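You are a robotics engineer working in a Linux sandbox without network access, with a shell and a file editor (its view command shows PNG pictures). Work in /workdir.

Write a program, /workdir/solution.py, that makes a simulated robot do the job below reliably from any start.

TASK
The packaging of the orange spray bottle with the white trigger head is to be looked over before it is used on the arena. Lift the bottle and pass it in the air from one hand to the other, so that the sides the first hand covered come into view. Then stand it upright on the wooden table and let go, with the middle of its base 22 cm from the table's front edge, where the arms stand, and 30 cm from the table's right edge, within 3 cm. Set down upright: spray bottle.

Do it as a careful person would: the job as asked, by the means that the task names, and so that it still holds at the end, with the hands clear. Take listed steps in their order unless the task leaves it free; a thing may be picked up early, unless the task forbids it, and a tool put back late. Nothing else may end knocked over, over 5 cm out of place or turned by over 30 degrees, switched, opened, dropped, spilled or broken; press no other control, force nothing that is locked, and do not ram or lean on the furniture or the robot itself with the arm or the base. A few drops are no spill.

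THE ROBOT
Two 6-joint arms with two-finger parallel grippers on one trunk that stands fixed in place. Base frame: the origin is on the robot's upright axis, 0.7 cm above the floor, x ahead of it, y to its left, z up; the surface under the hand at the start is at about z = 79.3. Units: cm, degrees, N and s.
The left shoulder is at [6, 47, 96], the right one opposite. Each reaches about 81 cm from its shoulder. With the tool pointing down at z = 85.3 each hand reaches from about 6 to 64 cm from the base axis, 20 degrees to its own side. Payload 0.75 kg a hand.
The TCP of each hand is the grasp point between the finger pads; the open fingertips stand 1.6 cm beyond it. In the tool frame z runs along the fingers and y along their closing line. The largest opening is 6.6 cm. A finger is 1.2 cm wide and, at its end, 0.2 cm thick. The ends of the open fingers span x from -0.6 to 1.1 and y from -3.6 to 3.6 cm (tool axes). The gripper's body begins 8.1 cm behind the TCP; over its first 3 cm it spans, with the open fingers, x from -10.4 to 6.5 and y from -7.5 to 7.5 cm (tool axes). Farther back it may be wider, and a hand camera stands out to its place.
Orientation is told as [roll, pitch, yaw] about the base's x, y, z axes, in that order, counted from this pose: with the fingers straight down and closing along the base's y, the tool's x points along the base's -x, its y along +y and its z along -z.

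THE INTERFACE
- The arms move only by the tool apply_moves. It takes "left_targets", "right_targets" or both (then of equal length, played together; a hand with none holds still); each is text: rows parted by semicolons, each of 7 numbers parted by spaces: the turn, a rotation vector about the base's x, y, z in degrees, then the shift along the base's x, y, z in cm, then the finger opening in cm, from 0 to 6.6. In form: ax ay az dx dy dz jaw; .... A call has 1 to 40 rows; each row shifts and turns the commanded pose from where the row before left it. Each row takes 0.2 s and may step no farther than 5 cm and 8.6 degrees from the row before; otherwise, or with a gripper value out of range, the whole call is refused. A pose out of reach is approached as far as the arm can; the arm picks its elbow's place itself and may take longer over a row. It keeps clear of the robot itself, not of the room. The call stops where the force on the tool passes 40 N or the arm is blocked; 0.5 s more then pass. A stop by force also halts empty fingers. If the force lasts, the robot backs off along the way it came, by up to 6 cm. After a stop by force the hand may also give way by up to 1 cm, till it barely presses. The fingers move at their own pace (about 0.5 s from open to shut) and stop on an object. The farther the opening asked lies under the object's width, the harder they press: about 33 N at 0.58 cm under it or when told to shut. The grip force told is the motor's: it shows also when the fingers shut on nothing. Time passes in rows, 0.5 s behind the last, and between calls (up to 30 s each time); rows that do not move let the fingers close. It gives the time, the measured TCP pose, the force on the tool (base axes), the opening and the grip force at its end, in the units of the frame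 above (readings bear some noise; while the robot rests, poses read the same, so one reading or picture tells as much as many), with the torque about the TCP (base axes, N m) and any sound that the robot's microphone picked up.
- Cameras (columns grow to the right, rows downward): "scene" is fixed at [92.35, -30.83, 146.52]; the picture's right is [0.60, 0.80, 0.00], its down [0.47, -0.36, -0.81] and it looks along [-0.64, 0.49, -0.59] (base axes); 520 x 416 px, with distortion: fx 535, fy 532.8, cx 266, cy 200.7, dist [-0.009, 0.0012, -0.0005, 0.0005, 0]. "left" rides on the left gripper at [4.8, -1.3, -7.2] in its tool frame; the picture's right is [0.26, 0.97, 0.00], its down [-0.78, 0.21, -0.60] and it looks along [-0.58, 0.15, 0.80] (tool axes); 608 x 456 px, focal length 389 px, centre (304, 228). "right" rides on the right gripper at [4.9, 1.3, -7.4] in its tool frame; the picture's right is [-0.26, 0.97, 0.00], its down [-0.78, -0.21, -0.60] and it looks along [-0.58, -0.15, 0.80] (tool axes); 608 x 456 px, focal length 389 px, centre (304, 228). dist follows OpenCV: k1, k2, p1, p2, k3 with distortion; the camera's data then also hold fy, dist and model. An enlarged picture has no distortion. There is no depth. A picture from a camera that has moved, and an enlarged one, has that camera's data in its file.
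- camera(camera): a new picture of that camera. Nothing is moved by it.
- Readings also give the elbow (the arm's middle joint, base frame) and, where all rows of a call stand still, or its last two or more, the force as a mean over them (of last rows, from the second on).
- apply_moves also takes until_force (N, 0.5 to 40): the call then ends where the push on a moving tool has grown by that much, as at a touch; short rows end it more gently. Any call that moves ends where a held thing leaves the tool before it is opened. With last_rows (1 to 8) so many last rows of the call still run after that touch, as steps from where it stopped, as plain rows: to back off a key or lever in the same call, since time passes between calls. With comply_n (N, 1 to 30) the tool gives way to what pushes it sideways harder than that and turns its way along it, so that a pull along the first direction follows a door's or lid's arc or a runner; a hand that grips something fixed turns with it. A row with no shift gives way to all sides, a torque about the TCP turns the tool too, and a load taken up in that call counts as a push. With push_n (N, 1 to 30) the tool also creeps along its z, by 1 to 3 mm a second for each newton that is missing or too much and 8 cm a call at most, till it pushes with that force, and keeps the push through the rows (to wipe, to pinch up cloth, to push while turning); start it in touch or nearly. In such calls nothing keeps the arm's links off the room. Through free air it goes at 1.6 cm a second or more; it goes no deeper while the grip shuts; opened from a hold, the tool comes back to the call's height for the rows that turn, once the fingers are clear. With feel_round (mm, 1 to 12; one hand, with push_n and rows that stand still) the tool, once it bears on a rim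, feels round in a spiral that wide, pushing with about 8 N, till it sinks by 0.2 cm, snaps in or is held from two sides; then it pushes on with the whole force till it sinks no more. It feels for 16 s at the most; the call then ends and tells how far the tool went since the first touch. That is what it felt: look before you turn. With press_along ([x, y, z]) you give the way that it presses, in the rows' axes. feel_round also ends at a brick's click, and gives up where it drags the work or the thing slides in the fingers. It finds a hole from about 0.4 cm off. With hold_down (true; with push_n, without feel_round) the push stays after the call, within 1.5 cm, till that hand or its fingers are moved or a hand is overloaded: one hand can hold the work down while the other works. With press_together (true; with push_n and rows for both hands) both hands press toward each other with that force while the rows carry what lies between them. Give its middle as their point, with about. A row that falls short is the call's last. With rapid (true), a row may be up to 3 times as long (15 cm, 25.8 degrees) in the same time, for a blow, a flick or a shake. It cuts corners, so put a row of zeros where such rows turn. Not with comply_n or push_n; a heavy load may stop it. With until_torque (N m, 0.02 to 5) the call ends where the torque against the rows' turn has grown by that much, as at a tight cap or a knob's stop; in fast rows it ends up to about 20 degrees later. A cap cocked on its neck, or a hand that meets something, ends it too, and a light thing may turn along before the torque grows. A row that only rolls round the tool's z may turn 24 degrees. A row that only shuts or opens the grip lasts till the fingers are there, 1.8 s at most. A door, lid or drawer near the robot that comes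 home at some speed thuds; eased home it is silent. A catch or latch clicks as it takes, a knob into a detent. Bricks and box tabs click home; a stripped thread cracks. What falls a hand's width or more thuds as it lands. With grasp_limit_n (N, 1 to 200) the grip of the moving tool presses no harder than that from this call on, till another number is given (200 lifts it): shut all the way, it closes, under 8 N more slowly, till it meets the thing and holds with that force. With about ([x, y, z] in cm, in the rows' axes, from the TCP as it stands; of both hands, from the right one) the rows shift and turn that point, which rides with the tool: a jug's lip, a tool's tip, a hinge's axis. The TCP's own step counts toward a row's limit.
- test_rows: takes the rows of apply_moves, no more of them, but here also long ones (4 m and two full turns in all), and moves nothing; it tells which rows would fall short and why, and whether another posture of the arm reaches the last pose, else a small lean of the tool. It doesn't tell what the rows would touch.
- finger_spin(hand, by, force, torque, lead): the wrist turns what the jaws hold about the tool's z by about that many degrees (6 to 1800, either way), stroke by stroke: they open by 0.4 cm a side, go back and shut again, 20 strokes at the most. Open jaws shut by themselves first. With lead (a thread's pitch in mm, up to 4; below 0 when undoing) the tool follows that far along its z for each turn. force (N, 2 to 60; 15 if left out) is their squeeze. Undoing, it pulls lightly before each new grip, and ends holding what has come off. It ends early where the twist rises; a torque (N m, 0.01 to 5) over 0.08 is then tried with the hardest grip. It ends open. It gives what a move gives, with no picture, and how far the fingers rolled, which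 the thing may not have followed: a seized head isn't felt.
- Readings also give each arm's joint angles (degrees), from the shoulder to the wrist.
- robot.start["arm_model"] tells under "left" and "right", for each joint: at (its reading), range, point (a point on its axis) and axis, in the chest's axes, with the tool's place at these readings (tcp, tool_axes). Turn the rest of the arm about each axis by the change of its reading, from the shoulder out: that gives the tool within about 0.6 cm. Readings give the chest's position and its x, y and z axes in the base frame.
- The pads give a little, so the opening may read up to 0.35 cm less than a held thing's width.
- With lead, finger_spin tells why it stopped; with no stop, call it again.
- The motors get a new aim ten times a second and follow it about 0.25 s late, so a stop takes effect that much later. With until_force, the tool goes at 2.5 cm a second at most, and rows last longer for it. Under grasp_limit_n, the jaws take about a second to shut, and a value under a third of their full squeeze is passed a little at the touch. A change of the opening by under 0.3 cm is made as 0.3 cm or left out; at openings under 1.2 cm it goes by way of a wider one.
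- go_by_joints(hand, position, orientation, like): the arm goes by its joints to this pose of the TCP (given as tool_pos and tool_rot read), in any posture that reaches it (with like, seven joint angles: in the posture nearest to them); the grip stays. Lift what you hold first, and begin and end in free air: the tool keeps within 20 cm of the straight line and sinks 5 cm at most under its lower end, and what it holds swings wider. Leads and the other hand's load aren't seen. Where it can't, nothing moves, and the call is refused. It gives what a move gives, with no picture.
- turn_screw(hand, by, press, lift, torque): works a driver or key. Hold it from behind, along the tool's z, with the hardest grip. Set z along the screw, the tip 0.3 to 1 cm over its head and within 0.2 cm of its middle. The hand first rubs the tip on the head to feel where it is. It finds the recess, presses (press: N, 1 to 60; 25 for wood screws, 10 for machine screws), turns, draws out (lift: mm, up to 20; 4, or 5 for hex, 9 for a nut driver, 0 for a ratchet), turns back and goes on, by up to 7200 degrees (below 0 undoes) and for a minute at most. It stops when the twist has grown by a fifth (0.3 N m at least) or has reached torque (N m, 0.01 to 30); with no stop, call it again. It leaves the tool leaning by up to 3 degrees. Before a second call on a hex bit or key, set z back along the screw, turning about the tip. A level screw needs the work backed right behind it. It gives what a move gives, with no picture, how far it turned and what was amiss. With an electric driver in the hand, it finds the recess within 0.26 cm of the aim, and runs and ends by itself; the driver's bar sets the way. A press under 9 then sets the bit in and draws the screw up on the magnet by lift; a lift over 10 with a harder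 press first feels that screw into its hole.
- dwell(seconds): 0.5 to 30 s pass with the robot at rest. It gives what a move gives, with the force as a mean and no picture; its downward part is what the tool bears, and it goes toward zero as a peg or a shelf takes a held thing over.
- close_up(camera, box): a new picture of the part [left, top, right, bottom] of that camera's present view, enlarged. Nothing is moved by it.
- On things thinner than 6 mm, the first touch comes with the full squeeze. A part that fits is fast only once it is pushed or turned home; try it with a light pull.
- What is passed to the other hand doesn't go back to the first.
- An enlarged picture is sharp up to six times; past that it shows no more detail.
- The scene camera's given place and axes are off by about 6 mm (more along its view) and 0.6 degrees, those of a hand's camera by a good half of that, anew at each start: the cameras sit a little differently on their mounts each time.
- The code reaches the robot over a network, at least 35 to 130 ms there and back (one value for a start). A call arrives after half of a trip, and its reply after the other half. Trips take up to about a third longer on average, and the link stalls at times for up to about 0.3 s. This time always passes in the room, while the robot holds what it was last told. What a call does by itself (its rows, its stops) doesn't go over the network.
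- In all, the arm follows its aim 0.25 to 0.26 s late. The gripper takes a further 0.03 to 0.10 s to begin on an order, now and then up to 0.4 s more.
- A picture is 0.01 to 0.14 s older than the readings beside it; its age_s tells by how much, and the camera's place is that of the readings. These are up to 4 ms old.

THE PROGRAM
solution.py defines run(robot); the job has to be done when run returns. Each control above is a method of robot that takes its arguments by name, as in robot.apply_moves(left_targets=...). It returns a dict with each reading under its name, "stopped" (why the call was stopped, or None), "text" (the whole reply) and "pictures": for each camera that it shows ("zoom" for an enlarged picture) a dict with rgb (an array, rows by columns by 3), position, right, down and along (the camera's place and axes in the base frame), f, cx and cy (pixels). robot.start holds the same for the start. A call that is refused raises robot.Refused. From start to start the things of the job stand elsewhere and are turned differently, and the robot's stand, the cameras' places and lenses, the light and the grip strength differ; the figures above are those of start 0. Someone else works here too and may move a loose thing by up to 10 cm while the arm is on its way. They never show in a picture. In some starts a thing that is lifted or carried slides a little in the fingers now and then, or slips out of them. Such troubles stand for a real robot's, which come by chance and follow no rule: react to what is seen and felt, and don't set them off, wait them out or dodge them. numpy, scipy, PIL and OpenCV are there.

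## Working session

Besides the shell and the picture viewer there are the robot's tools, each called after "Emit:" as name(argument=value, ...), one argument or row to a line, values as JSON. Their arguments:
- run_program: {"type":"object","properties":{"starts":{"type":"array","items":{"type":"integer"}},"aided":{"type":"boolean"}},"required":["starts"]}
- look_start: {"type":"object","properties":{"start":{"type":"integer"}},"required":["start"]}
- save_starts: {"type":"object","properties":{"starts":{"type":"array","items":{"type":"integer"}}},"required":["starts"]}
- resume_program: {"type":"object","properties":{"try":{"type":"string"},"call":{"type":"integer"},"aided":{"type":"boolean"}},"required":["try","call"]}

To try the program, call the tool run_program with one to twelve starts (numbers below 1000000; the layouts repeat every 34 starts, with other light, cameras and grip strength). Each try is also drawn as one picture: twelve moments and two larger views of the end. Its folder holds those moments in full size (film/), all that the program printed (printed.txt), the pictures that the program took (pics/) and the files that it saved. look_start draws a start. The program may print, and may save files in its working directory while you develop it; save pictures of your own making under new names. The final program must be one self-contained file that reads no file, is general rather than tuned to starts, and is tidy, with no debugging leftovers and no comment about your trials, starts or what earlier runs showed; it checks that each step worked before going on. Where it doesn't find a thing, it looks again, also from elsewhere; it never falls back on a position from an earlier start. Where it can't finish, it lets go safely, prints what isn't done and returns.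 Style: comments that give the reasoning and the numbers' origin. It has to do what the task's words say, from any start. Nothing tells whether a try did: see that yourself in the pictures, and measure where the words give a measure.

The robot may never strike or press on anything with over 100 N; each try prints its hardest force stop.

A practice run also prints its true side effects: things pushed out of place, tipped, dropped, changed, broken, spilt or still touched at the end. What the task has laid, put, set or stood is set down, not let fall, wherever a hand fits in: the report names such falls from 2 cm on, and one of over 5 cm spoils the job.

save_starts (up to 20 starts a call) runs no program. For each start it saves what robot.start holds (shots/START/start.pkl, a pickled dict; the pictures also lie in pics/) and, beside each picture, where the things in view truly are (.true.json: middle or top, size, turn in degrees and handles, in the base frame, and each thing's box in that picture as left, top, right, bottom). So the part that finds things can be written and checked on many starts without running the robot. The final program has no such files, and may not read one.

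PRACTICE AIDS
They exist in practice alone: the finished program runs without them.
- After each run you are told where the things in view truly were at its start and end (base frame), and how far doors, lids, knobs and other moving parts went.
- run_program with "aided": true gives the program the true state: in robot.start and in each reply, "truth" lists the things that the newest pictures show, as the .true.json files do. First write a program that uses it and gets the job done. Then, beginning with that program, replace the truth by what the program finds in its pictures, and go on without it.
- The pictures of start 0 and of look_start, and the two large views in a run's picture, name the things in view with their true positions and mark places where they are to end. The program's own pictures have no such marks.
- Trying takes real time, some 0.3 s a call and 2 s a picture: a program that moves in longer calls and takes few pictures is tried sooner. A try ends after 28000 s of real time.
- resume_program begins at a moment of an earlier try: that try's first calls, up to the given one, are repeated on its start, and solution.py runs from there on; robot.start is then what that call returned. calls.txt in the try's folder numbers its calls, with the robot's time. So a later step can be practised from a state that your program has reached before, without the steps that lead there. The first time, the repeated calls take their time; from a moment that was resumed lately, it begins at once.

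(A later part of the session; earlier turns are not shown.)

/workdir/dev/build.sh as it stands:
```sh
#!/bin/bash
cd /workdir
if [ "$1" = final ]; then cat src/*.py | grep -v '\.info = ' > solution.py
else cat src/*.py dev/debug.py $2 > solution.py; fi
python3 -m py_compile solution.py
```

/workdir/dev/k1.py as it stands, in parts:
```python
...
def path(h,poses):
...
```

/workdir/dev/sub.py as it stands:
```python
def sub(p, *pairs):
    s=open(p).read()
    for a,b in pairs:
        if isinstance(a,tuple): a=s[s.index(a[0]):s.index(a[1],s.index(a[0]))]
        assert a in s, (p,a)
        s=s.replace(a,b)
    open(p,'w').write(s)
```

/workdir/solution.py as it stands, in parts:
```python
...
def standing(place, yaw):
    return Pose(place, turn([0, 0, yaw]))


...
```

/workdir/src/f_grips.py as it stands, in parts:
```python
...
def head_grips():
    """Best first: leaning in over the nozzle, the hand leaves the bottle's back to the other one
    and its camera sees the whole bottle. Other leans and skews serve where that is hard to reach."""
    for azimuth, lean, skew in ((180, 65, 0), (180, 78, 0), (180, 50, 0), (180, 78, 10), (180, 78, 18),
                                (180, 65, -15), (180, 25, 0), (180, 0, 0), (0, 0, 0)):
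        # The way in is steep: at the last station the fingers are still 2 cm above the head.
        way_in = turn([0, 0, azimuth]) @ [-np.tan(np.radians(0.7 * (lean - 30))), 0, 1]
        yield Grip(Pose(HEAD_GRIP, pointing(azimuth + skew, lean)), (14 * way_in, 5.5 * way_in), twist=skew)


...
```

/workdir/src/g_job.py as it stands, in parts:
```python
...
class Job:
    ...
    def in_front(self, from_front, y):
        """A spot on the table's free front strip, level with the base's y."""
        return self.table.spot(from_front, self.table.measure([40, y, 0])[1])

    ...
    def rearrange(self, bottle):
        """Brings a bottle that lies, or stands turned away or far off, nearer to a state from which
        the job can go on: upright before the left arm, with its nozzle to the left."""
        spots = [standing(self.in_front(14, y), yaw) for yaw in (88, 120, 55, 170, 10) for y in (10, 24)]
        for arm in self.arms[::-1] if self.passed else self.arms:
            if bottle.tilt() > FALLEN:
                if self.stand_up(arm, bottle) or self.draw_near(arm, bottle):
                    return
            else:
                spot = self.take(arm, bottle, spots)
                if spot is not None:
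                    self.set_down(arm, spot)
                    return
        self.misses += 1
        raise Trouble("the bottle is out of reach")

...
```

```bash
cd /workdir && cat > /tmp/e.py <<'E'
import sys; sys.path.insert(0,'dev')
from sub import sub
sub('src/g_job.py',
("        spots = [standing(self.in_front(14, y), yaw) for yaw in (88, 120, 55, 170, 10) for y in (10, 24)]",
 "        spots = [standing(self.in_front(14, y), yaw) for yaw in (88, 120, 55, 170, 10, 210) for y in (10, 24)]"))
sub('src/f_grips.py', ("(180, 0, 0), (0, 0, 0)):", "(180, 0, 0), (0, 0, 0), (0, 65, 0)):"))
E
python3 /tmp/e.py; dev/build.sh final; awk 'length>112' solution.py; grep -n -i -E 'debug|trial|start [0-9]|truth|open\(|\.info' solution.py; cat src/d_table.py; cat dev/ends.py; cp solution.py /tmp/final_032.py
```

```text
# ---------------------------------------------------------------- the table

CELL = 0.125     # cm per pixel of a plan view; a picture from 40 cm up has about 0.1
LEAD = 0.035     # by so much a match's correlation must beat its rivals; less could be pixel noise


class Plan:
    """Pictures of a hand's camera, redrawn as seen from above on one grid."""

    def __init__(self, views, z):
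        spots = np.array([view.pose.p[:2] for view in views])
        self.low = spots.min(0) - 24
        self.x, self.y = np.meshgrid(*(np.arange(a, b, CELL) for a, b in zip(self.low, spots.max(0) + 24)))
        self.colour, self.grain, self.seen = [], [], []
        for view in views:
            pixels = view.project(np.dstack([self.x, self.y, np.full_like(self.x, z)]))[0]
            colour = np.log(sample(view.rgb, pixels) + 10)
            seen = (sample(view.free, pixels) > 0.99).astype(np.float32)
            # The band from 0.15 to 0.75 cm keeps the grain and drops noise, shadows and gloss.
            fine, broad = (blur(colour.mean(2) * seen, size) / np.maximum(blur(seen, size), 1e-3)
                           for size in (0.15, 0.75))
            self.colour.append(colour)
            self.seen.append(seen)
            self.grain.append(np.clip(fine - broad, -0.1, 0.1) * seen)

    def matches(self, reach):
        """Patches of 6 cm found in two views: (view, place, other view, place there)."""
        half, reach, found = int(3 / CELL), int(reach / CELL), []
        rim = half + reach
        whole = [cv2.erode(seen, np.ones((2 * half + 1,) * 2)) for seen in self.seen]
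        for row in range(rim, self.x.shape[0] - rim, half):
            for column in range(rim, self.x.shape[1] - rim, half):
                views = [k for k in range(len(whole)) if whole[k][row, column]]
                for a, b in combinations(views, 2):
                    patch = self.grain[a][row - half:row + half + 1, column - half:column + half + 1]
                    field = self.grain[b][row - rim:row + rim + 1, column - rim:column + rim + 1]
                    score = cv2.matchTemplate(field, patch, cv2.TM_CCOEFF_NORMED)
                    j, i = np.unravel_index(score.argmax(), score.shape)
                    # Plain straight grain fits all along its lines: the best fit must stand out.
                    rivals = score.copy()
                    rivals[max(j - 4, 0):j + 5, max(i - 4, 0):i + 5] = 0
                    inside = 0 < min(i, j) and max(i, j) < 2 * reach
                    if inside and score[j, i] > max(0.7, rivals.max() + LEAD):
                        shift = np.array([i + summit(score[j, i - 1:i + 2]),
                                          j + summit(score[j - 1:j + 2, i])]) - reach
                        place = self.low + CELL * np.array([column, row])
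                        found.append((a, place, b, place + CELL * shift))
        return found


def blur(image, size):
    return cv2.GaussianBlur(image, (0, 0), size / CELL)


def summit(three):
    return 0.5 * (three[2] - three[0]) / max(2 * three[1] - three[0] - three[2], 1e-6)


def calibrate(arms, views, z):
    """Finds the arms' joint offsets and the table's height from views of the wood's grain.

    Only with the right offsets and height does the grain fall on the same spot in all views.
    Arms and views get corrected. Returns the height, or None if too little was matched."""
    size = 9 * len(arms)
    # The wrist's joints are off the most; a camera sits some millimetres off its given place.
    # What the offsets don't explain (sag, play) is left to each view: 0.3 degrees and 0.1 cm.
    errors = np.r_[np.tile([1.5, 1, 1, 4, 2.5, 4] + [0.25] * 3, len(arms)),
                   np.tile([0.3] * 3 + [0.1] * 3, len(views)), 2.0]

    def apply(state):
        for arm, own in zip(arms, state[:size].reshape(-1, 9)):
            arm.offsets, arm.mount = own[:6], own[6:]
        for view, own in zip(views, state[size:-1].reshape(-1, 6)):
            view.correct()
            view.pose = view.pose.turned(own[:3], view.pose.p).shifted(own[3:])

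    state = np.r_[np.concatenate([np.r_[arm.offsets, arm.mount] for arm in arms]),
                  np.zeros(6 * len(views) + 1)]
    # The steep views lie within 2.5 cm of each other at once. The slanted ones come within that
    # reach when the first rounds have told the offsets roughly.
    slants = [length(turn_between(view.read.R @ view.on_tool.R[:, 2], -UP)) for view in views]
    for reach, slant in ((2.5, 15), (1.5, 35), (2.5, 90), (1.0, 90)):
        apply(state)
        used = [k for k in range(len(views)) if slants[k] < slant]
        found = [(used[a], p, used[b], q)
                 for a, p, b, q in Plan([views[k] for k in used], z + state[-1]).matches(reach)]
        if len(found) < 40:
            return None
        owner = np.array([(a, b) for a, _, b, _ in found])
        pixels = np.array([[views[k].project(np.r_[place, z + state[-1]])[0]
                            for k, place in ((a, p), (b, q))] for a, p, b, q in found])

        def misfit(state):
            apply(state)
            spots = np.zeros(pixels.shape)
            for k, view in enumerate(views):
                spots[owner == k] = view.at_height(pixels[owner == k], z + state[-1])[:, :2]
            # Pointing down as at the start, the fingertips are right within some millimetres.
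            return np.r_[(spots[:, 0] - spots[:, 1]).ravel(), state / errors,
                         np.concatenate([arm.error_at_start() / 0.5 for arm in arms])]

        miss, step = misfit(state), np.zeros(len(state))
        J = np.column_stack([(misfit(state + nudge) - miss) / 1e-3 for nudge in 1e-3 * np.eye(len(state))])
        weight = np.ones(len(miss))
        for noise in reach * np.repeat([0.4, 0.2, 0.1, 0.05], 2):      # false matches fade out
            apart = np.linalg.norm((miss + J @ step)[:2 * len(found)].reshape(-1, 2), axis=1)
            weight[:2 * len(found)] = np.repeat(1 / (noise * (1 + (apart / (2 * noise)) ** 2)) ** 2, 2)
            step = -np.linalg.solve(J.T * weight @ J, J.T @ (weight * miss))
        state = state + step
    calibrate.info = (state, owner, apart)
    apply(state)
    return z + state[-1]


class Table:
    """The top's front right corner as a pose: x runs away from the front edge, y from the right."""

    def __init__(self, corner):
        self.corner, self.z = corner, corner.p[2]

    def spot(self, from_front, from_right):
        return self.corner.points([from_front, from_right, 0])

    def measure(self, point):
        """(from the front edge, from the right edge, above the top)"""
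        return self.corner.inverse().points(point)


def find_table(views, z):
    """The table's corner in levelled views, or None if an edge doesn't show clearly."""
    plan = Plan(views, z)
    grain, count = np.array(plan.grain), np.sum(plan.seen, 0)
    # The floor is as brown as the top, but only at the top's height do the views agree.
    squares = (grain ** 2).sum(0)
    agreement = blur(grain.sum(0) ** 2 - squares, 0.6) / (blur(squares * (count - 1), 0.6) + 1e-9)
    vote = ((agreement - 0.5) * (count > 1))[::4, ::4].ravel()
    cells = np.column_stack([plan.x[::4, ::4].ravel(), plan.y[::4, ::4].ravel()])
    best = (0.0, None)
    for yaw in np.arange(-20.0, 20.1):
        local = cells @ turn([0, 0, yaw])[:2, :2]
        bins = [np.arange(a, b + 0.5, 0.5) for a, b in zip(local.min(0), local.max(0))]
        votes = np.histogram2d(*local.T, bins=bins, weights=vote)[0]
        inside = votes[::-1, ::-1].cumsum(0).cumsum(1)[::-1, ::-1]
        i, j = np.unravel_index(inside.argmax(), inside.shape)
        if inside[i, j] > best[0]:
            best = (inside[i, j], Pose(turn([0, 0, yaw]) @ [bins[0][i], bins[1][j], z], turn([0, 0, yaw])))
    if best[1] is None:
        return None

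    # That outline is good to a few cm. Near it, each edge is the sharpest straight step in colour.
    colour = sum(c * s[..., None] for c, s in zip(plan.colour, plan.seen)) / np.maximum(count, 1)[..., None]
    offsets, along = np.arange(-5, 6, CELL), np.arange(3, 34, 0.25)

    def edge(corner, axis):
        places = (corner.p[:2] + offsets[:, None, None] * corner.R[:2, axis]
                  + along[None, :, None] * corner.R[:2, 1 - axis] - plan.low) / CELL
        strip, seen = sample(colour, places), sample(count, places) > 0.99
        seen = seen[3:] & seen[:-3]
        steps = np.minimum(np.linalg.norm(strip[3:] - strip[:-3], axis=2), 0.4) * seen
        strength = steps.sum(1) / np.maximum(seen.sum(1), 48)      # 12 cm of it must be in view
        # The robot's own platform shows such steps too, farther out: take the innermost one.
        last = np.flatnonzero(strength >= 0.7 * strength.max())[-1]
        first = max(last - 4, 0)
        return strength.max(), offsets[first + strength[first:last + 1].argmax()] + 1.5 * CELL

    corners = [best[1].turned([0, 0, yaw], best[1].p) for yaw in np.arange(-12, 12.1, 0.25)]
    edges = np.array([[edge(corner, 0), edge(corner, 1)] for corner in corners])
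    k = edges[:, :, 0].sum(1).argmax()
    find_table.info = (edges[k], agreement, colour)
    if edges[k, :, 0].min() < 0.22:      # the grain's own lines reach 0.16
        return None
    return Table(Pose(corners[k].points([*edges[k, :, 1], 0]), corners[k].R))


# lines: start strip_x strip_y strip_turn end_x end_y end_turn
import sys,numpy as np
for l in sys.stdin:
    s,sx,sy,st,x,y,t=map(float,l.split()); a=np.radians(st+90); n=np.radians(t+180)
    R=np.array([[np.cos(a),-np.sin(a)],[np.sin(a),np.cos(a)]])
    p=(np.array([x,y])-.85*np.array([np.cos(n),np.sin(n)])-(sx,sy))@R+(13.8,75)
    print(int(s),'front %.1f right %.1f  off %.1f'%(*p,np.hypot(*(p-(22,30)))))
```

Emit:
run_program(
  starts=[71,73,76,77,78,79,80,81,82,83,86,87],
)

```text
start 71: the program ran to its end; ended at 95 s after 84 calls; force stops 0; side effects: none; picture: runs/032_start71/film.png
truly, at the start (base frame, cm): small spray bottle middle [51.3, 1.3, 91.2], turned -90.0 degrees; table front strip top [37.5, 31.7, 80.0], turned -90.0 degrees; yellow armour brick middle [60.9, 76.3, 84.1], turned -20.0 degrees; blue armour brick middle [60.6, 56.6, 84.1], turned 25.0 degrees; red spinner toy robot rear wheels middle [61.3, 76.2, 81.1], turned to 0.0 degrees (shut 0.0, open 360.0); green flipper toy robot rear wheels middle [61.0, 56.7, 81.1], turned to -0.0 degrees (shut 0.0, open 360.0); grey flywheel middle [65.0, 74.9, 84.4], turned to 0.0 degrees (shut 0.0, open 360.0); red spinner toy robot middle [64.2, 75.2, 82.1], turned -20.0 degrees; green flipper toy robot middle [64.3, 58.3, 81.9], turned 25.0 degrees; small spray bottle trigger middle [51.3, 4.4, 98.0], turned to -0.0 degrees (shut 0.0, open 20.0); red spinner toy robot front wheels middle [65.4, 74.7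, 81.1], turned to 0.0 degrees (shut 0.0, open 360.0); grey scoop of the green robot middle [65.8, 59.0, 82.4], turned to -0.0 degrees (shut 0.0, open 70.0); green flipper toy robot front wheels middle [64.9, 58.6, 81.1], turned to -0.0 degrees (shut 0.0, open 360.0); thin black rod middle [64.6, 88.1, 80.2], turned -90.0 degrees; trophy cup middle [57.7, -13.2, 85.2], turned -100.0 degrees; red score dial middle [59.6, -25.9, 81.7], turned to 0.0 degrees (shut 0.0, open 200.0)
truly, at the end (base frame, cm): small spray bottle middle [44.8, -12.2, 91.2], turned -105.0 degrees; table front strip top [37.5, 31.7, 80.0], turned -90.0 degrees; small spray bottle trigger middle [45.6, -9.3, 98.0], turned to -0.0 degrees (shut 0.0, open 20.0); blue armour brick middle [58.1, 19.3, 84.1], turned 10.0 degrees; blue score dial middle [59.6, -35.0, 81.7], turned to 0.0 degrees (shut 0.0, open 200.0); red score dial middle [59.6, -25.9, 81.7], turned to 0.0 degrees (shut 0.0, open 200.0); white flipper toy robot rear wheels middle [58.5, 19.4, 81.1], turned to -0.0 degrees (shut 0.0, open 360.0); blue armour brick middle [60.6, 56.6, 84.1], turned 25.0 degrees; white flipper toy robot middle [62.1, 20.0, 81.9], turned 10.0 degrees
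truly, parts that move: red spinner toy robot rear wheels turns from 0 (shut) to 360 (open) degrees: 0 at the start, 0 to 0 on the way, 0 at the end; green flipper toy robot rear wheels turns from 0 (shut) to 360 (open) degrees: -0 at the start, -0 to -0 on the way, -0 at the end; grey flywheel turns from 0 (shut) to 360 (open) degrees: 0 at the start, 0 to 0 on the way, 0 at the end; small spray bottle trigger turns from 0 (shut) to 20 (open) degrees: -0 at the start, -0 to -0 on the way, -0 at the end; red spinner toy robot front wheels turns from 0 (shut) to 360 (open) degrees: 0 at the start, 0 to 0 on the way, 0 at the end; grey scoop of the green robot turns from 0 (shut) to 70 (open) degrees: -0 at the start, -0 to -0 on the way, -0 at the end; green flipper toy robot front wheels turns from 0 (shut) to 360 (open) degrees: -0 at the start, -0 to -0 on the way, -0 at the end; red score dial turns from 0 (shut) to 200 (open) degrees: 0 at the start, 0 to 0 on the way, 0 at the end
The bottle stands 21.0 cm from the front edge and 29.8 cm from the right edge.
Done: the bottle was passed from hand to hand and stands at its place.

start 73: the program ran to its end; ended at 90 s after 83 calls; force stops 0; side effects: none; picture: runs/032_start73/film.png
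truly, at the start (base frame, cm): small spray bottle middle [50.5, 17.5, 92.1], turned -93.0 degrees; trophy cup middle [61.9, -17.4, 86.1], turned -103.0 degrees; small spray bottle trigger middle [50.7, 20.5, 98.9], turned to -0.0 degrees (shut 0.0, open 20.0); red score dial middle [63.0, -30.2, 82.6], turned to 0.0 degrees (shut 0.0, open 200.0); blue armour brick middle [64.1, 15.0, 85.1], turned 7.0 degrees
truly, at the end (base frame, cm): small spray bottle middle [50.0, -15.6, 92.1], turned -105.0 degrees; table front strip top [44.1, 28.6, 80.9], turned -93.0 degrees; small spray bottle trigger middle [50.8, -12.6, 98.9], turned to -0.0 degrees (shut 0.0, open 20.0); red score dial middle [63.0, -30.2, 82.6], turned to 0.0 degrees (shut 0.0, open 200.0); trophy cup middle [61.9, -17.4, 86.1], turned -103.0 degrees
truly, parts that move: small spray bottle trigger turns from 0 (shut) to 20 (open) degrees: -0 at the start, -0 to -0 on the way, -0 at the end; red score dial turns from 0 (shut) to 200 (open) degrees: 0 at the start, 0 to 0 on the way, 0 at the end; green flipper toy robot rear wheels turns from 0 (shut) to 360 (open) degrees: -0 at the start, -0 to -0 on the way, -0 at the end; white flipper toy robot rear wheels turns from 0 (shut) to 360 (open) degrees: -0 at the start, -0 to -0 on the way, -0 at the end; grey scoop of the white robot turns from 0 (shut) to 70 (open) degrees: -0 at the start, -0 to -0 on the way, -0 at the end; white flipper toy robot front wheels turns from 0 (shut) to 360 (open) degrees: -0 at the start, -0 to -0 on the way, -0 at the end; blue score dial turns from 0 (shut) to 200 (open) degrees: 0 at the start, 0 to 0 on the way, 0 at the end
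The bottle stands 21.8 cm from the front edge and 29.9 cm from the right edge.
Done: the bottle was passed from hand to hand and stands at its place.

start 76: the program ran to its end; ended at 93 s after 85 calls; force stops 0; side effects: none; picture: runs/032_start76/film.png
truly, at the start (base frame, cm): small spray bottle middle [35.2, 19.4, 92.0], turned -87.0 degrees; table front strip top [37.8, 33.3, 80.7], turned -87.0 degrees; small spray bottle trigger middle [35.0, 22.4, 98.8], turned to -0.0 degrees (shut 0.0, open 20.0); trophy cup middle [60.3, -10.5, 86.0], turned -97.0 degrees; red score dial middle [62.7, -23.1, 82.4], turned to 0.0 degrees (shut 0.0, open 200.0); blue armour brick middle [59.0, 21.9, 84.9], turned 13.0 degrees; blue score dial middle [63.2, -32.2, 82.4], turned to 0.0 degrees (shut 0.0, open 200.0); white flipper toy robot rear wheels middle [59.4, 22.0, 81.9], turned to -0.0 degrees (shut 0.0, open 360.0)
truly, at the end (base frame, cm): small spray bottle middle [48.3, -10.1, 92.0], turned -115.0 degrees; table front strip top [37.8, 33.3, 80.7], turned -87.0 degrees; small spray bottle trigger middle [49.6, -7.3, 98.8], turned to -0.0 degrees (shut 0.0, open 20.0); blue armour brick middle [59.0, 21.9, 84.9], turned 13.0 degrees; blue score dial middle [63.2, -32.2, 82.4], turned to 0.0 degrees (shut 0.0, open 200.0); white flipper toy robot rear wheels middle [59.4, 22.0, 81.9], turned to -0.0 degrees (shut 0.0, open 360.0); white flipper toy robot middle [63.0, 22.9, 82.6], turned 13.0 degrees
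truly, parts that move: small spray bottle trigger turns from 0 (shut) to 20 (open) degrees: -0 at the start, -0 to -0 on the way, -0 at the end; red score dial turns from 0 (shut) to 200 (open) degrees: 0 at the start, 0 to 0 on the way, 0 at the end; blue score dial turns from 0 (shut) to 200 (open) degrees: 0 at the start, 0 to 0 on the way, 0 at the end; white flipper toy robot rear wheels turns from 0 (shut) to 360 (open) degrees: -0 at the start, -0 to -0 on the way, -0 at the end; grey scoop of the white robot turns from 0 (shut) to 70 (open) degrees: -0 at the start, -0 to -0 on the way, -0 at the end; white flipper toy robot front wheels turns from 0 (shut) to 360 (open) degrees: -0 at the start, -0 to -0 on the way, -0 at the end; green flipper toy robot rear wheels turns from 0 (shut) to 360 (open) degrees: -0 at the start, -0 to -0 on the way, -0 at the end
The bottle stands 21.8 cm from the front edge and 29.9 cm from the right edge.
Done: the bottle was passed from hand to hand and stands at its place.

start 77: the program ran to its end; ended at 96 s after 83 calls; force stops 0; side effects: none; picture: runs/032_start77/film.png
truly, at the start (base frame, cm): small spray bottle middle [51.8, 28.1, 90.7], turned -89.0 degrees; table front strip top [37.8, 34.6, 79.5], turned -89.0 degrees; yellow armour brick middle [60.8, 79.5, 83.6], turned -19.0 degrees; trophy cup middle [58.6, -10.0, 84.7], turned -99.0 degrees; red spinner toy robot rear wheels middle [61.1, 79.4, 80.6], turned to 0.0 degrees (shut 0.0, open 360.0); blue armour brick middle [60.7, 59.7, 83.6], turned 26.0 degrees; grey flywheel middle [64.9, 78.1, 83.9], turned to 0.0 degrees (shut 0.0, open 360.0); red spinner toy robot middle [64.1, 78.4, 81.6], turned -19.0 degrees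; green flipper toy robot rear wheels middle [61.1, 59.9, 80.6], turned to -0.0 degrees (shut 0.0, open 360.0)
truly, at the end (base frame, cm): small spray bottle middle [46.9, -9.1, 90.7], turned -115.0 degrees; table front strip top [37.8, 34.6, 79.5], turned -89.0 degrees; small spray bottle trigger middle [48.2, -6.3, 97.5], turned to -0.0 degrees (shut 0.0, open 20.0); blue armour brick middle [58.6, 22.4, 83.6], turned 11.0 degrees; white flipper toy robot rear wheels middle [59.0, 22.5, 80.6], turned to -0.0 degrees (shut 0.0, open 360.0); white flipper toy robot middle [62.6, 23.2, 81.4], turned 11.0 degrees; red score dial middle [60.6, -22.7, 81.1], turned to 0.0 degrees (shut 0.0, open 200.0); grey scoop of the white robot middle [64.3, 23.5, 81.9], turned to -0.0 degrees (shut 0.0, open 70.0)
truly, parts that move: red spinner toy robot rear wheels turns from 0 (shut) to 360 (open) degrees: 0 at the start, 0 to 0 on the way, 0 at the end; grey flywheel turns from 0 (shut) to 360 (open) degrees: 0 at the start, 0 to 0 on the way, 0 at the end; green flipper toy robot rear wheels turns from 0 (shut) to 360 (open) degrees: -0 at the start, -0 to -0 on the way, -0 at the end; small spray bottle trigger turns from 0 (shut) to 20 (open) degrees: -0 at the start, -0 to -0 on the way, -0 at the end; red score dial turns from 0 (shut) to 200 (open) degrees: 0 at the start, 0 to 0 on the way, 0 at the end; blue score dial turns from 0 (shut) to 200 (open) degrees: 0 at the start, 0 to 0 on the way, 0 at the end; white flipper toy robot rear wheels turns from 0 (shut) to 360 (open) degrees: -0 at the start, -0 to -0 on the way, -0 at the end; grey scoop of the white robot turns from 0 (shut) to 70 (open) degrees: -0 at the start, -0 to -0 on the way, -0 at the end
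The bottle stands 22.1 cm from the front edge and 29.8 cm from the right edge.
Done: the bottle was passed from hand to hand and stands at its place.

start 78: the program ran to its end; ended at 94 s after 89 calls; force stops 0; side effects: none; picture: runs/032_start78/film.png
truly, at the start (base frame, cm): small spray bottle middle [42.1, 24.3, 91.4], turned -91.0 degrees; table front strip top [35.5, 31.2, 80.1], turned -91.0 degrees; small spray bottle trigger middle [42.2, 27.3, 98.1], turned to -0.0 degrees (shut 0.0, open 20.0); blue armour brick middle [55.9, 18.4, 84.3], turned 9.0 degrees; trophy cup middle [55.0, -14.0, 85.4], turned -101.0 degrees; white flipper toy robot rear wheels middle [56.3, 18.5, 81.3], turned to -0.0 degrees (shut 0.0, open 360.0); white flipper toy robot middle [60.0, 19.1, 82.0], turned 9.0 degrees; grey scoop of the white robot middle [61.6, 19.4, 82.6], turned to -0.0 degrees (shut 0.0, open 70.0); white flipper toy robot front wheels middle [60.6, 19.2, 81.3], turned to -0.0 degrees (shut 0.0, open 360.0); sponge middle [73.9, 21.8, 81.7]
truly, at the end (base frame, cm): small spray bottle middle [42.7, -12.5, 91.4], turned -105.0 degrees; table front strip top [35.5, 31.2, 80.1], turned -91.0 degrees; small spray bottle trigger middle [43.5, -9.5, 98.1], turned to -0.0 degrees (shut 0.0, open 20.0); blue score dial middle [56.5, -35.9, 81.8], turned to 0.0 degrees (shut 0.0, open 200.0); blue armour brick middle [55.9, 18.4, 84.3], turned 9.0 degrees; trophy cup middle [55.0, -14.0, 85.4], turned -101.0 degrees; white flipper toy robot rear wheels middle [56.3, 18.5, 81.3], turned to -0.0 degrees (shut 0.0, open 360.0); white flipper toy robot middle [60.0, 19.1, 82.0], turned 9.0 degrees; grey scoop of the white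 robot middle [61.6, 19.4, 82.6], turned to -0.0 degrees (shut 0.0, open 70.0); white flipper toy robot front wheels middle [60.6, 19.2, 81.3], turned to -0.0 degrees (shut 0.0, open 360.0)
truly, parts that move: small spray bottle trigger turns from 0 (shut) to 20 (open) degrees: -0 at the start, -0 to -0 on the way, -0 at the end; white flipper toy robot rear wheels turns from 0 (shut) to 360 (open) degrees: -0 at the start, -0 to -0 on the way, -0 at the end; grey scoop of the white robot turns from 0 (shut) to 70 (open) degrees: -0 at the start, -0 to -0 on the way, -0 at the end; white flipper toy robot front wheels turns from 0 (shut) to 360 (open) degrees: -0 at the start, -0 to -0 on the way, -0 at the end; green flipper toy robot rear wheels turns from 0 (shut) to 360 (open) degrees: -0 at the start, -0 to -0 on the way, -0 at the end; red score dial turns from 0 (shut) to 200 (open) degrees: 0 at the start, 0 to 0 on the way, 0 at the end; blue score dial turns from 0 (shut) to 200 (open) degrees: 0 at the start, 0 to 0 on the way, 0 at the end
The bottle stands 21.7 cm from the front edge and 29.9 cm from the right edge.
Done: the bottle was passed from hand to hand and stands at its place.

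start 79: the program ran to its end; ended at 98 s after 86 calls; force stops 0; side effects: none; picture: runs/032_start79/film.png
truly, at the start (base frame, cm): small spray bottle middle [33.5, 21.5, 90.5], turned -87.0 degrees; table front strip top [36.2, 33.1, 79.3], turned -87.0 degrees; small spray bottle trigger middle [33.4, 24.6, 97.3], turned to -0.0 degrees (shut 0.0, open 20.0); blue armour brick middle [57.4, 21.8, 83.5], turned 13.0 degrees; white flipper toy robot rear wheels middle [57.8, 21.9, 80.4], turned to -0.0 degrees (shut 0.0, open 360.0); white flipper toy robot middle [61.4, 22.7, 81.2], turned 13.0 degrees; grey scoop of the white robot middle [63.0, 23.1, 81.7], turned to -0.0 degrees (shut 0.0, open 70.0); white flipper toy robot front wheels middle [62.1, 22.9, 80.4], turned to -0.0 degrees (shut 0.0, open 360.0); trophy cup middle [58.7, -10.7, 84.5], turned -97.0 degrees; red score dial middle [61.1, -23.3, 81.0], turned to 0.0 degrees (shut 0.0, open 200.0); sponge middle [75.1, 26.3, 80.9]; blue score dial middle [61.6, -32.4, 81.0], turned to 0.0 degrees (shut 0.0, open 200.0)
truly, at the end (base frame, cm): small spray bottle middle [46.5, -10.1, 90.5], turned -105.0 degrees; table front strip top [36.2, 33.1, 79.3], turned -87.0 degrees; small spray bottle trigger middle [47.3, -7.2, 97.3], turned to -0.0 degrees (shut 0.0, open 20.0); blue armour brick middle [57.4, 21.8, 83.5], turned 13.0 degrees; blue score dial middle [61.6, -32.4, 81.0], turned to 0.0 degrees (shut 0.0, open 200.0); white flipper toy robot rear wheels middle [57.8, 21.9, 80.4], turned to -0.0 degrees (shut 0.0, open 360.0); white flipper toy robot middle [61.4, 22.7, 81.2], turned 13.0 degrees; red score dial middle [61.1, -23.3, 81.0], turned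 to 0.0 degrees (shut 0.0, open 200.0); grey scoop of the white robot middle [63.0, 23.1, 81.7], turned to -0.0 degrees (shut 0.0, open 70.0); white flipper toy robot front wheels middle [62.1, 22.9, 80.4], turned to -0.0 degrees (shut 0.0, open 360.0)
truly, parts that move: small spray bottle trigger turns from 0 (shut) to 20 (open) degrees: -0 at the start, -0 to -0 on the way, -0 at the end; white flipper toy robot rear wheels turns from 0 (shut) to 360 (open) degrees: -0 at the start, -0 to -0 on the way, -0 at the end; grey scoop of the white robot turns from 0 (shut) to 70 (open) degrees: -0 at the start, -0 to -0 on the way, -0 at the end; white flipper toy robot front wheels turns from 0 (shut) to 360 (open) degrees: -0 at the start, -0 to -0 on the way, -0 at the end; red score dial turns from 0 (shut) to 200 (open) degrees: 0 at the start, 0 to 0 on the way, 0 at the end; blue score dial turns from 0 (shut) to 200 (open) degrees: 0 at the start, 0 to 0 on the way, 0 at the end; green flipper toy robot rear wheels turns from 0 (shut) to 360 (open) degrees: -0 at the start, -0 to -0 on the way, -0 at the end; grey scoop of the green robot turns from 0 (shut) to 70 (open) degrees: -0 at the start, -0 to -0 on the way, -0 at the end
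The bottle stands 21.8 cm from the front edge and 29.8 cm from the right edge.
Done: the bottle was passed from hand to hand and stands at its place.

start 80: the program ran to its end; ended at 104 s after 84 calls; force stops 0; side effects: none; picture: runs/032_start80/film.png
truly, at the start (base frame, cm): small spray bottle middle [56.9, 25.4, 90.6], turned -88.0 degrees; table front strip top [44.1, 37.6, 79.4], turned -88.0 degrees; trophy cup middle [66.0, -6.5, 84.6], turned -98.0 degrees; blue armour brick middle [66.3, 63.3, 83.5], turned 27.0 degrees
truly, at the end (base frame, cm): small spray bottle middle [53.8, -5.8, 90.6], turned -116.0 degrees; table front strip top [44.1, 37.6, 79.4], turned -88.0 degrees; small spray bottle trigger middle [55.1, -3.0, 97.4], turned to -0.0 degrees (shut 0.0, open 20.0); blue armour brick middle [65.1, 26.0, 83.5], turned 12.0 degrees
truly, parts that move: small spray bottle trigger turns from 0 (shut) to 20 (open) degrees: -0 at the start, -0 to -0 on the way, -0 at the end; red score dial turns from 0 (shut) to 200 (open) degrees: 0 at the start, 0 to 0 on the way, 0 at the end; grey scoop of the white robot turns from 0 (shut) to 70 (open) degrees: -0 at the start, -0 to -0 on the way, -0 at the end; white flipper toy robot rear wheels turns from 0 (shut) to 360 (open) degrees: -0 at the start, -0 to -0 on the way, -0 at the end; white flipper toy robot front wheels turns from 0 (shut) to 360 (open) degrees: -0 at the start, -0 to -0 on the way, -0 at the end; blue score dial turns from 0 (shut) to 200 (open) degrees: 0 at the start, 0 to 0 on the way, 0 at the end; dial turns from 0 (shut) to 355 (open) degrees: 0 at the start, 0 to 0 on the way, 0 at the end
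The bottle stands 21.9 cm from the front edge and 29.7 cm from the right edge.
Done: the bottle was passed from hand to hand and stands at its place.

start 81: the program ran to its end; ended at 124 s after 103 calls; force stops 0; side effects: none; picture: runs/032_start81/film.png
truly, at the start (base frame, cm): small spray bottle middle [54.7, 4.4, 91.7], turned -84.0 degrees; table front strip top [42.5, 21.3, 80.5], turned -84.0 degrees; small spray bottle trigger middle [54.4, 7.5, 98.5], turned to -0.0 degrees (shut 0.0, open 20.0); yellow armour brick middle [61.1, 68.2, 84.7], turned -14.0 degrees; trophy cup middle [67.3, -21.2, 85.8], turned -94.0 degrees; grey flywheel middle [65.3, 67.2, 84.9], turned to 0.0 degrees (shut 0.0, open 360.0); red spinner toy robot middle [64.5, 67.4, 82.6], turned -14.0 degrees; thin black rod middle [63.6, 80.3, 80.7], turned -84.0 degrees; green flipper toy robot middle [66.4, 50.6, 82.4], turned 31.0 degrees; red score dial middle [70.5, -33.6, 82.2], turned to 0.0 degrees (shut 0.0, open 200.0); grey scoop of the green robot middle [67.8, 51.5, 83.0], turned to -0.0 degrees (shut 0.0, open 70.0); green flipper toy robot front wheels middle [67.0, 51.0, 81.7], turned to -0.0 degrees (shut 0.0, open 360.0); blue armour brick middle [64.3, 11.2, 84.7], turned 16.0 degrees
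truly, at the end (base frame, cm): small spray bottle middle [55.4, -21.6, 91.8], turned -125.0 degrees; table front strip top [42.5, 21.3, 80.5], turned -84.0 degrees; small spray bottle trigger middle [57.2, -19.1, 98.5], turned to -0.0 degrees (shut 0.0, open 20.0)
truly, parts that move: small spray bottle trigger turns from 0 (shut) to 20 (open) degrees: -0 at the start, -0 to -0 on the way, -0 at the end; grey flywheel turns from 0 (shut) to 360 (open) degrees: 0 at the start, 0 to 0 on the way, 0 at the end; red score dial turns from 0 (shut) to 200 (open) degrees: 0 at the start, 0 to 0 on the way, 0 at the end; grey scoop of the green robot turns from 0 (shut) to 70 (open) degrees: -0 at the start, -0 to -0 on the way, -0 at the end; green flipper toy robot front wheels turns from 0 (shut) to 360 (open) degrees: -0 at the start, -0 to -0 on the way, -0 at the end; blue score dial turns from 0 (shut) to 200 (open) degrees: 0 at the start, 0 to 0 on the way, 0 at the end; grey scoop of the white robot turns from 0 (shut) to 70 (open) degrees: -0 at the start, -0 to -0 on the way, -0 at the end; white flipper toy robot rear wheels turns from 0 (shut) to 360 (open) degrees: -0 at the start, -0 to -0 on the way, -0 at the end
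Trouble: the left hand has lost the bottle
The bottle stands 21.6 cm from the front edge and 29.8 cm from the right edge.
Done: the bottle was passed from hand to hand and stands at its place.

start 82: the program ran to its end; ended at 412 s after 281 calls; force stops 0; side effects: none; picture: runs/032_start82/film.png
truly, at the start (base frame, cm): small spray bottle middle [46.5, 8.6, 90.4], turned -106.0 degrees; table front strip top [39.4, 14.3, 79.2], turned -85.0 degrees; yellow armour brick middle [59.3, 60.6, 83.4], turned -15.0 degrees; grey flywheel middle [63.6, 59.4, 83.6], turned to 0.0 degrees (shut 0.0, open 360.0); red spinner toy robot middle [62.7, 59.7, 81.3], turned -15.0 degrees; thin black rod middle [62.2, 72.6, 79.4], turned -85.0 degrees; trophy cup middle [63.0, -28.9, 84.5], turned -95.0 degrees; blue armour brick middle [60.6, 40.8, 83.4], turned 30.0 degrees; green flipper toy robot middle [64.1, 42.9, 81.1], turned 30.0 degrees; grey scoop of the green robot middle [65.6, 43.7, 81.7], turned to -0.0 degrees (shut 0.0, open 70.0); green flipper toy robot front wheels middle [64.7, 43.2, 80.4], turned to -0.0 degrees (shut 0.0, open 360.0); red score dial middle [65.8, -41.5, 80.9], turned to 0.0 degrees (shut 0.0, open 200.0); small spray bottle trigger middle [47.4, 11.5, 97.2], turned to -0.0 degrees (shut 0.0, open 20.0)
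truly, at the end (base frame, cm): small spray bottle middle [38.1, 9.0, 90.5], turned -20.0 degrees; table front strip top [39.4, 14.3, 79.2], turned -85.0 degrees; small spray bottle trigger middle [35.2, 10.1, 97.2], turned to -0.0 degrees (shut 0.0, open 20.0); blue armour brick middle [60.6, 40.8, 83.4], turned 30.0 degrees; trophy cup middle [63.0, -28.9, 84.5], turned -95.0 degrees; green flipper toy robot middle [64.1, 42.9, 81.1], turned 30.0 degrees; grey scoop of the green robot middle [65.6, 43.7, 81.7], turned to -0.0 degrees (shut 0.0, open 70.0); red score dial middle [65.8, -41.5, 80.9], turned to 0.0 degrees (shut 0.0, open 200.0); green flipper toy robot front wheels middle [64.7, 43.2, 80.4], turned to -0.0 degrees (shut 0.0, open 360.0); yellow armour brick middle [59.3, 60.6, 83.4], turned -15.0 degrees
truly, parts that move: grey flywheel turns from 0 (shut) to 360 (open) degrees: 0 at the start, 0 to 0 on the way, 0 at the end; grey scoop of the green robot turns from 0 (shut) to 70 (open) degrees: -0 at the start, -0 to -0 on the way, -0 at the end; green flipper toy robot front wheels turns from 0 (shut) to 360 (open) degrees: -0 at the start, -0 to -0 on the way, -0 at the end; red score dial turns from 0 (shut) to 200 (open) degrees: 0 at the start, 0 to 0 on the way, 0 at the end; small spray bottle trigger turns from 0 (shut) to 20 (open) degrees: -0 at the start, -0 to -0 on the way, -0 at the end; red spinner toy robot rear wheels turns from 0 (shut) to 360 (open) degrees: 0 at the start, 0 to 0 on the way, 0 at the end; blue score dial turns from 0 (shut) to 200 (open) degrees: 0 at the start, 0 to 0 on the way, 0 at the end; white flipper toy robot rear wheels turns from 0 (shut) to 360 (open) degrees: -0 at the start, -0 to -0 on the way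, -0 at the end
Trouble: the left hand has lost the bottle
Trouble: the left hand has lost the bottle
Trouble: the bottle isn't where it was
Trouble: the left hand doesn't get to its place
Trouble: the left hand has lost the bottle
Trouble: the left hand has lost the bottle
Trouble: the hands can't meet
Trouble: the left hand has lost the bottle
Not done: the bottle is neither passed from hand to hand nor stood at its place.

start 83: the program ran to its end; ended at 127 s after 111 calls; force stops 0; side effects: none; picture: runs/032_start83/film.png
truly, at the start (base frame, cm): small spray bottle middle [36.9, 13.5, 91.1], turned -84.0 degrees; table front strip top [36.6, 38.3, 79.9], turned -84.0 degrees; small spray bottle trigger middle [36.6, 16.5, 97.9], turned to -0.0 degrees (shut 0.0, open 20.0); trophy cup middle [60.9, -4.5, 85.1], turned -94.0 degrees; red score dial middle [63.9, -17.0, 81.6], turned to 0.0 degrees (shut 0.0, open 200.0); blue score dial middle [64.8, -26.1, 81.6], turned to 0.0 degrees (shut 0.0, open 200.0); blue armour brick middle [58.3, 27.9, 84.0], turned 16.0 degrees
truly, at the end (base frame, cm): small spray bottle middle [48.5, -4.5, 91.1], turned -105.0 degrees; table front strip top [36.6, 38.3, 79.9], turned -84.0 degrees; blue armour brick middle [58.3, 27.9, 84.0], turned 16.0 degrees; small spray bottle trigger middle [49.3, -1.5, 97.9], turned to -0.0 degrees (shut 0.0, open 20.0); white flipper toy robot rear wheels middle [58.7, 28.0, 81.0], turned to -0.0 degrees (shut 0.0, open 360.0); white flipper toy robot middle [62.2, 29.0, 81.8], turned 16.0 degrees; blue score dial middle [64.8, -26.1, 81.6], turned to 0.0 degrees (shut 0.0, open 200.0)
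truly, parts that move: small spray bottle trigger turns from 0 (shut) to 20 (open) degrees: -0 at the start, -0 to -0 on the way, -0 at the end; red score dial turns from 0 (shut) to 200 (open) degrees: 0 at the start, 0 to 0 on the way, 0 at the end; blue score dial turns from 0 (shut) to 200 (open) degrees: 0 at the start, 0 to 0 on the way, 0 at the end; white flipper toy robot rear wheels turns from 0 (shut) to 360 (open) degrees: -0 at the start, -0 to -0 on the way, -0 at the end; grey scoop of the white robot turns from 0 (shut) to 70 (open) degrees: -0 at the start, -0 to -0 on the way, -0 at the end; white flipper toy robot front wheels turns from 0 (shut) to 360 (open) degrees: -0 at the start, -0 to -0 on the way, -0 at the end; green flipper toy robot rear wheels turns from 0 (shut) to 360 (open) degrees: -0 at the start, -0 to -0 on the way, -0 at the end
Trouble: the left hand has lost the bottle
The bottle stands 21.6 cm from the front edge and 29.8 cm from the right edge.
Done: the bottle was passed from hand to hand and stands at its place.

start 86: the program ran to its end; ended at 93 s after 85 calls; force stops 0; side effects: none; picture: runs/032_start86/film.png
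truly, at the start (base frame, cm): small spray bottle middle [50.5, 19.1, 91.9], turned -91.0 degrees; trophy cup middle [59.6, -20.1, 85.9], turned -101.0 degrees; yellow armour brick middle [64.2, 69.4, 84.8], turned -21.0 degrees; red spinner toy robot rear wheels middle [64.6, 69.3, 81.8], turned to 0.0 degrees (shut 0.0, open 360.0); small spray bottle trigger middle [50.5, 22.2, 98.7], turned to -0.0 degrees (shut 0.0, open 20.0); red spinner toy robot middle [67.5, 68.2, 82.8], turned -21.0 degrees; grey flywheel middle [68.3, 67.9, 85.1], turned to 0.0 degrees (shut 0.0, open 360.0); red score dial middle [61.2, -32.8, 82.4], turned to 0.0 degrees (shut 0.0, open 200.0); blue armour brick middle [60.5, 12.4, 84.8], turned 9.0 degrees; red spinner toy robot front wheels middle [68.7, 67.7, 81.8], turned to 0.0 degrees (shut 0.0, open 360.0); blue armour brick middle [63.6, 49.6, 84.8], turned 24.0 degrees; white flipper toy robot rear wheels middle [60.9, 12.5, 81.8], turned to -0.0 degrees (shut 0.0, open 360.0); green flipper toy robot rear wheels middle [64.0, 49.8, 81.8], turned to -0.0 degrees (shut 0.0, open 360.0); white flipper toy robot middle [64.5, 13.1, 82.6], turned 9.0 degrees; green flipper toy robot middle [67.4, 51.3, 82.6], turned 24.0 degrees; grey scoop of the green robot middle [68.9, 52.0, 83.1], turned to -0.0 degrees (shut 0.0, open 70.0)
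truly, at the end (base frame, cm): small spray bottle middle [47.7, -19.0, 91.9], turned -105.0 degrees; table front strip top [40.1, 25.1, 80.7], turned -91.0 degrees; small spray bottle trigger middle [48.5, -16.1, 98.7], turned to -0.0 degrees (shut 0.0, open 20.0); red score dial middle [61.2, -32.8, 82.4], turned to 0.0 degrees (shut 0.0, open 200.0); blue score dial middle [61.1, -41.9, 82.4], turned to 0.0 degrees (shut 0.0, open 200.0); trophy cup middle [59.6, -20.1, 85.9], turned -101.0 degrees; blue armour brick middle [63.6, 49.6, 84.8], turned 24.0 degrees
truly, parts that move: red spinner toy robot rear wheels turns from 0 (shut) to 360 (open) degrees: 0 at the start, 0 to 0 on the way, 0 at the end; small spray bottle trigger turns from 0 (shut) to 20 (open) degrees: -0 at the start, -0 to -0 on the way, -0 at the end; grey flywheel turns from 0 (shut) to 360 (open) degrees: 0 at the start, 0 to 0 on the way, 0 at the end; red score dial turns from 0 (shut) to 200 (open) degrees: 0 at the start, 0 to 0 on the way, 0 at the end; red spinner toy robot front wheels turns from 0 (shut) to 360 (open) degrees: 0 at the start, 0 to 0 on the way, 0 at the end; white flipper toy robot rear wheels turns from 0 (shut) to 360 (open) degrees: -0 at the start, -0 to -0 on the way, -0 at the end; green flipper toy robot rear wheels turns from 0 (shut) to 360 (open) degrees: -0 at the start, -0 to -0 on the way, -0 at the end; grey scoop of the green robot turns from 0 (shut) to 70 (open) degrees: -0 at the start, -0 to -0 on the way, -0 at the end
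The bottle stands 22.0 cm from the front edge and 29.7 cm from the right edge.
Done: the bottle was passed from hand to hand and stands at its place.

start 87: the program ran to its end; ended at 92 s after 87 calls; force stops 0; side effects: none; picture: runs/032_start87/film.png
truly, at the start (base frame, cm): small spray bottle middle [42.8, 8.3, 91.7], turned -91.0 degrees; table front strip top [40.8, 24.5, 80.4], turned -91.0 degrees; small spray bottle trigger middle [42.9, 11.4, 98.5], turned to -0.0 degrees (shut 0.0, open 20.0); blue armour brick middle [61.0, 11.5, 84.6], turned 9.0 degrees; white flipper toy robot rear wheels middle [61.4, 11.5, 81.6], turned to -0.0 degrees (shut 0.0, open 360.0); white flipper toy robot middle [65.1, 12.1, 82.4], turned 9.0 degrees; white flipper toy robot front wheels middle [65.8, 12.2, 81.6], turned to -0.0 degrees (shut 0.0, open 360.0); grey scoop of the white robot middle [66.8, 12.4, 82.9], turned to -0.0 degrees (shut 0.0, open 70.0); trophy cup middle [59.7, -21.0, 85.7], turned -101.0 degrees
truly, at the end (base frame, cm): small spray bottle middle [47.5, -19.6, 91.7], turned -105.0 degrees; table front strip top [40.8, 24.5, 80.4], turned -91.0 degrees; small spray bottle trigger middle [48.3, -16.6, 98.5], turned to -0.0 degrees (shut 0.0, open 20.0); trophy cup middle [59.7, -21.0, 85.7], turned -101.0 degrees
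truly, parts that move: small spray bottle trigger turns from 0 (shut) to 20 (open) degrees: -0 at the start, -0 to -0 on the way, -0 at the end; white flipper toy robot rear wheels turns from 0 (shut) to 360 (open) degrees: -0 at the start, -0 to -0 on the way, -0 at the end; white flipper toy robot front wheels turns from 0 (shut) to 360 (open) degrees: -0 at the start, -0 to -0 on the way, -0 at the end; grey scoop of the white robot turns from 0 (shut) to 70 (open) degrees: -0 at the start, -0 to -0 on the way, -0 at the end; red score dial turns from 0 (shut) to 200 (open) degrees: 0 at the start, 0 to 0 on the way, 0 at the end; blue score dial turns from 0 (shut) to 200 (open) degrees: 0 at the start, 0 to 0 on the way, 0 at the end
The bottle stands 21.8 cm from the front edge and 29.9 cm from the right edge.
Done: the bottle was passed from hand to hand and stands at its place.
```

```bash
cd /workdir && python3 dev/ends.py <<'E'
71 37.5 31.7 -90 44.8 -12.2 -105
73 44.1 28.6 -93 50.0 -15.6 -105
76 37.8 33.3 -87 48.3 -10.1 -115
77 37.8 34.6 -89 46.9 -9.1 -115
78 35.5 31.2 -91 42.7 -12.5 -105
79 36.2 33.1 -87 46.5 -10.1 -105
80 44.1 37.6 -88 53.8 -5.8 -116
81 42.5 21.3 -84 55.4 -21.6 -125
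83 36.6 38.3 -84 48.5 -4.5 -105
86 40.1 25.1 -91 47.7 -19.0 -105
87 40.8 24.5 -91 47.5 -19.6 -105
E
dev/build.sh
```

```text
71 front 20.9 right 30.3  off 1.2
73 front 21.8 right 30.3  off 0.4
76 front 21.6 right 30.4  off 0.5
77 front 21.8 right 30.4  off 0.5
78 front 21.6 right 30.6  off 0.8
79 front 21.6 right 30.5  off 0.7
80 front 21.6 right 30.5  off 0.7
81 front 21.6 right 30.3  off 0.5
83 front 20.9 right 30.4  off 1.2
86 front 22.0 right 30.2  off 0.2
87 front 21.1 right 30.2  off 1.0
```

Emit:
run_program(
  starts=[82],
  aided=true,
)

```text
start 82: the program ran to its end; ended at 102 s after 90 calls; force stops 0; side effects: none; picture: runs/033_start82/film.png
truly, at the start (base frame, cm): small spray bottle middle [46.5, 8.6, 90.4], turned -106.0 degrees; table front strip top [39.4, 14.3, 79.2], turned -85.0 degrees; yellow armour brick middle [59.3, 60.6, 83.4], turned -15.0 degrees; grey flywheel middle [63.6, 59.4, 83.6], turned to 0.0 degrees (shut 0.0, open 360.0); red spinner toy robot middle [62.7, 59.7, 81.3], turned -15.0 degrees; thin black rod middle [62.2, 72.6, 79.4], turned -85.0 degrees; trophy cup middle [63.0, -28.9, 84.5], turned -95.0 degrees; blue armour brick middle [60.6, 40.8, 83.4], turned 30.0 degrees; green flipper toy robot middle [64.1, 42.9, 81.1], turned 30.0 degrees; grey scoop of the green robot middle [65.6, 43.7, 81.7], turned to -0.0 degrees (shut 0.0, open 70.0); green flipper toy robot front wheels middle [64.7, 43.2, 80.4], turned to -0.0 degrees (shut 0.0, open 360.0); red score dial middle [65.8, -41.5, 80.9], turned to 0.0 degrees (shut 0.0, open 200.0); small spray bottle trigger middle [47.4, 11.5, 97.2], turned to -0.0 degrees (shut 0.0, open 20.0)
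truly, at the end (base frame, cm): small spray bottle middle [51.0, -28.7, 90.4], turned -116.0 degrees; table front strip top [39.4, 14.3, 79.2], turned -85.0 degrees; small spray bottle trigger middle [52.4, -26.0, 97.2], turned to -0.0 degrees (shut 0.0, open 20.0); blue armour brick middle [60.6, 40.8, 83.4], turned 30.0 degrees; trophy cup middle [63.0, -28.9, 84.5], turned -95.0 degrees; green flipper toy robot middle [64.1, 42.9, 81.1], turned 30.0 degrees; red score dial middle [65.8, -41.5, 80.9], turned to 0.0 degrees (shut 0.0, open 200.0); grey scoop of the green robot middle [65.6, 43.7, 81.7], turned to -0.0 degrees (shut 0.0, open 70.0)
truly, parts that move: grey flywheel turns from 0 (shut) to 360 (open) degrees: 0 at the start, 0 to 0 on the way, 0 at the end; grey scoop of the green robot turns from 0 (shut) to 70 (open) degrees: -0 at the start, -0 to -0 on the way, -0 at the end; green flipper toy robot front wheels turns from 0 (shut) to 360 (open) degrees: -0 at the start, -0 to -0 on the way, -0 at the end; red score dial turns from 0 (shut) to 200 (open) degrees: 0 at the start, 0 to 0 on the way, 0 at the end; small spray bottle trigger turns from 0 (shut) to 20 (open) degrees: -0 at the start, -0 to -0 on the way, -0 at the end; red spinner toy robot rear wheels turns from 0 (shut) to 360 (open) degrees: 0 at the start, 0 to 0 on the way, 0 at the end; blue score dial turns from 0 (shut) to 200 (open) degrees: 0 at the start, 0 to 0 on the way, 0 at the end; white flipper toy robot rear wheels turns from 0 (shut) to 360 (open) degrees: -0 at the start, -0 to -0 on the way, -0 at the end
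The bottle stands 21.7 cm from the front edge and 29.8 cm from the right edge.
Done: the bottle was passed from hand to hand and stands at its place.
```

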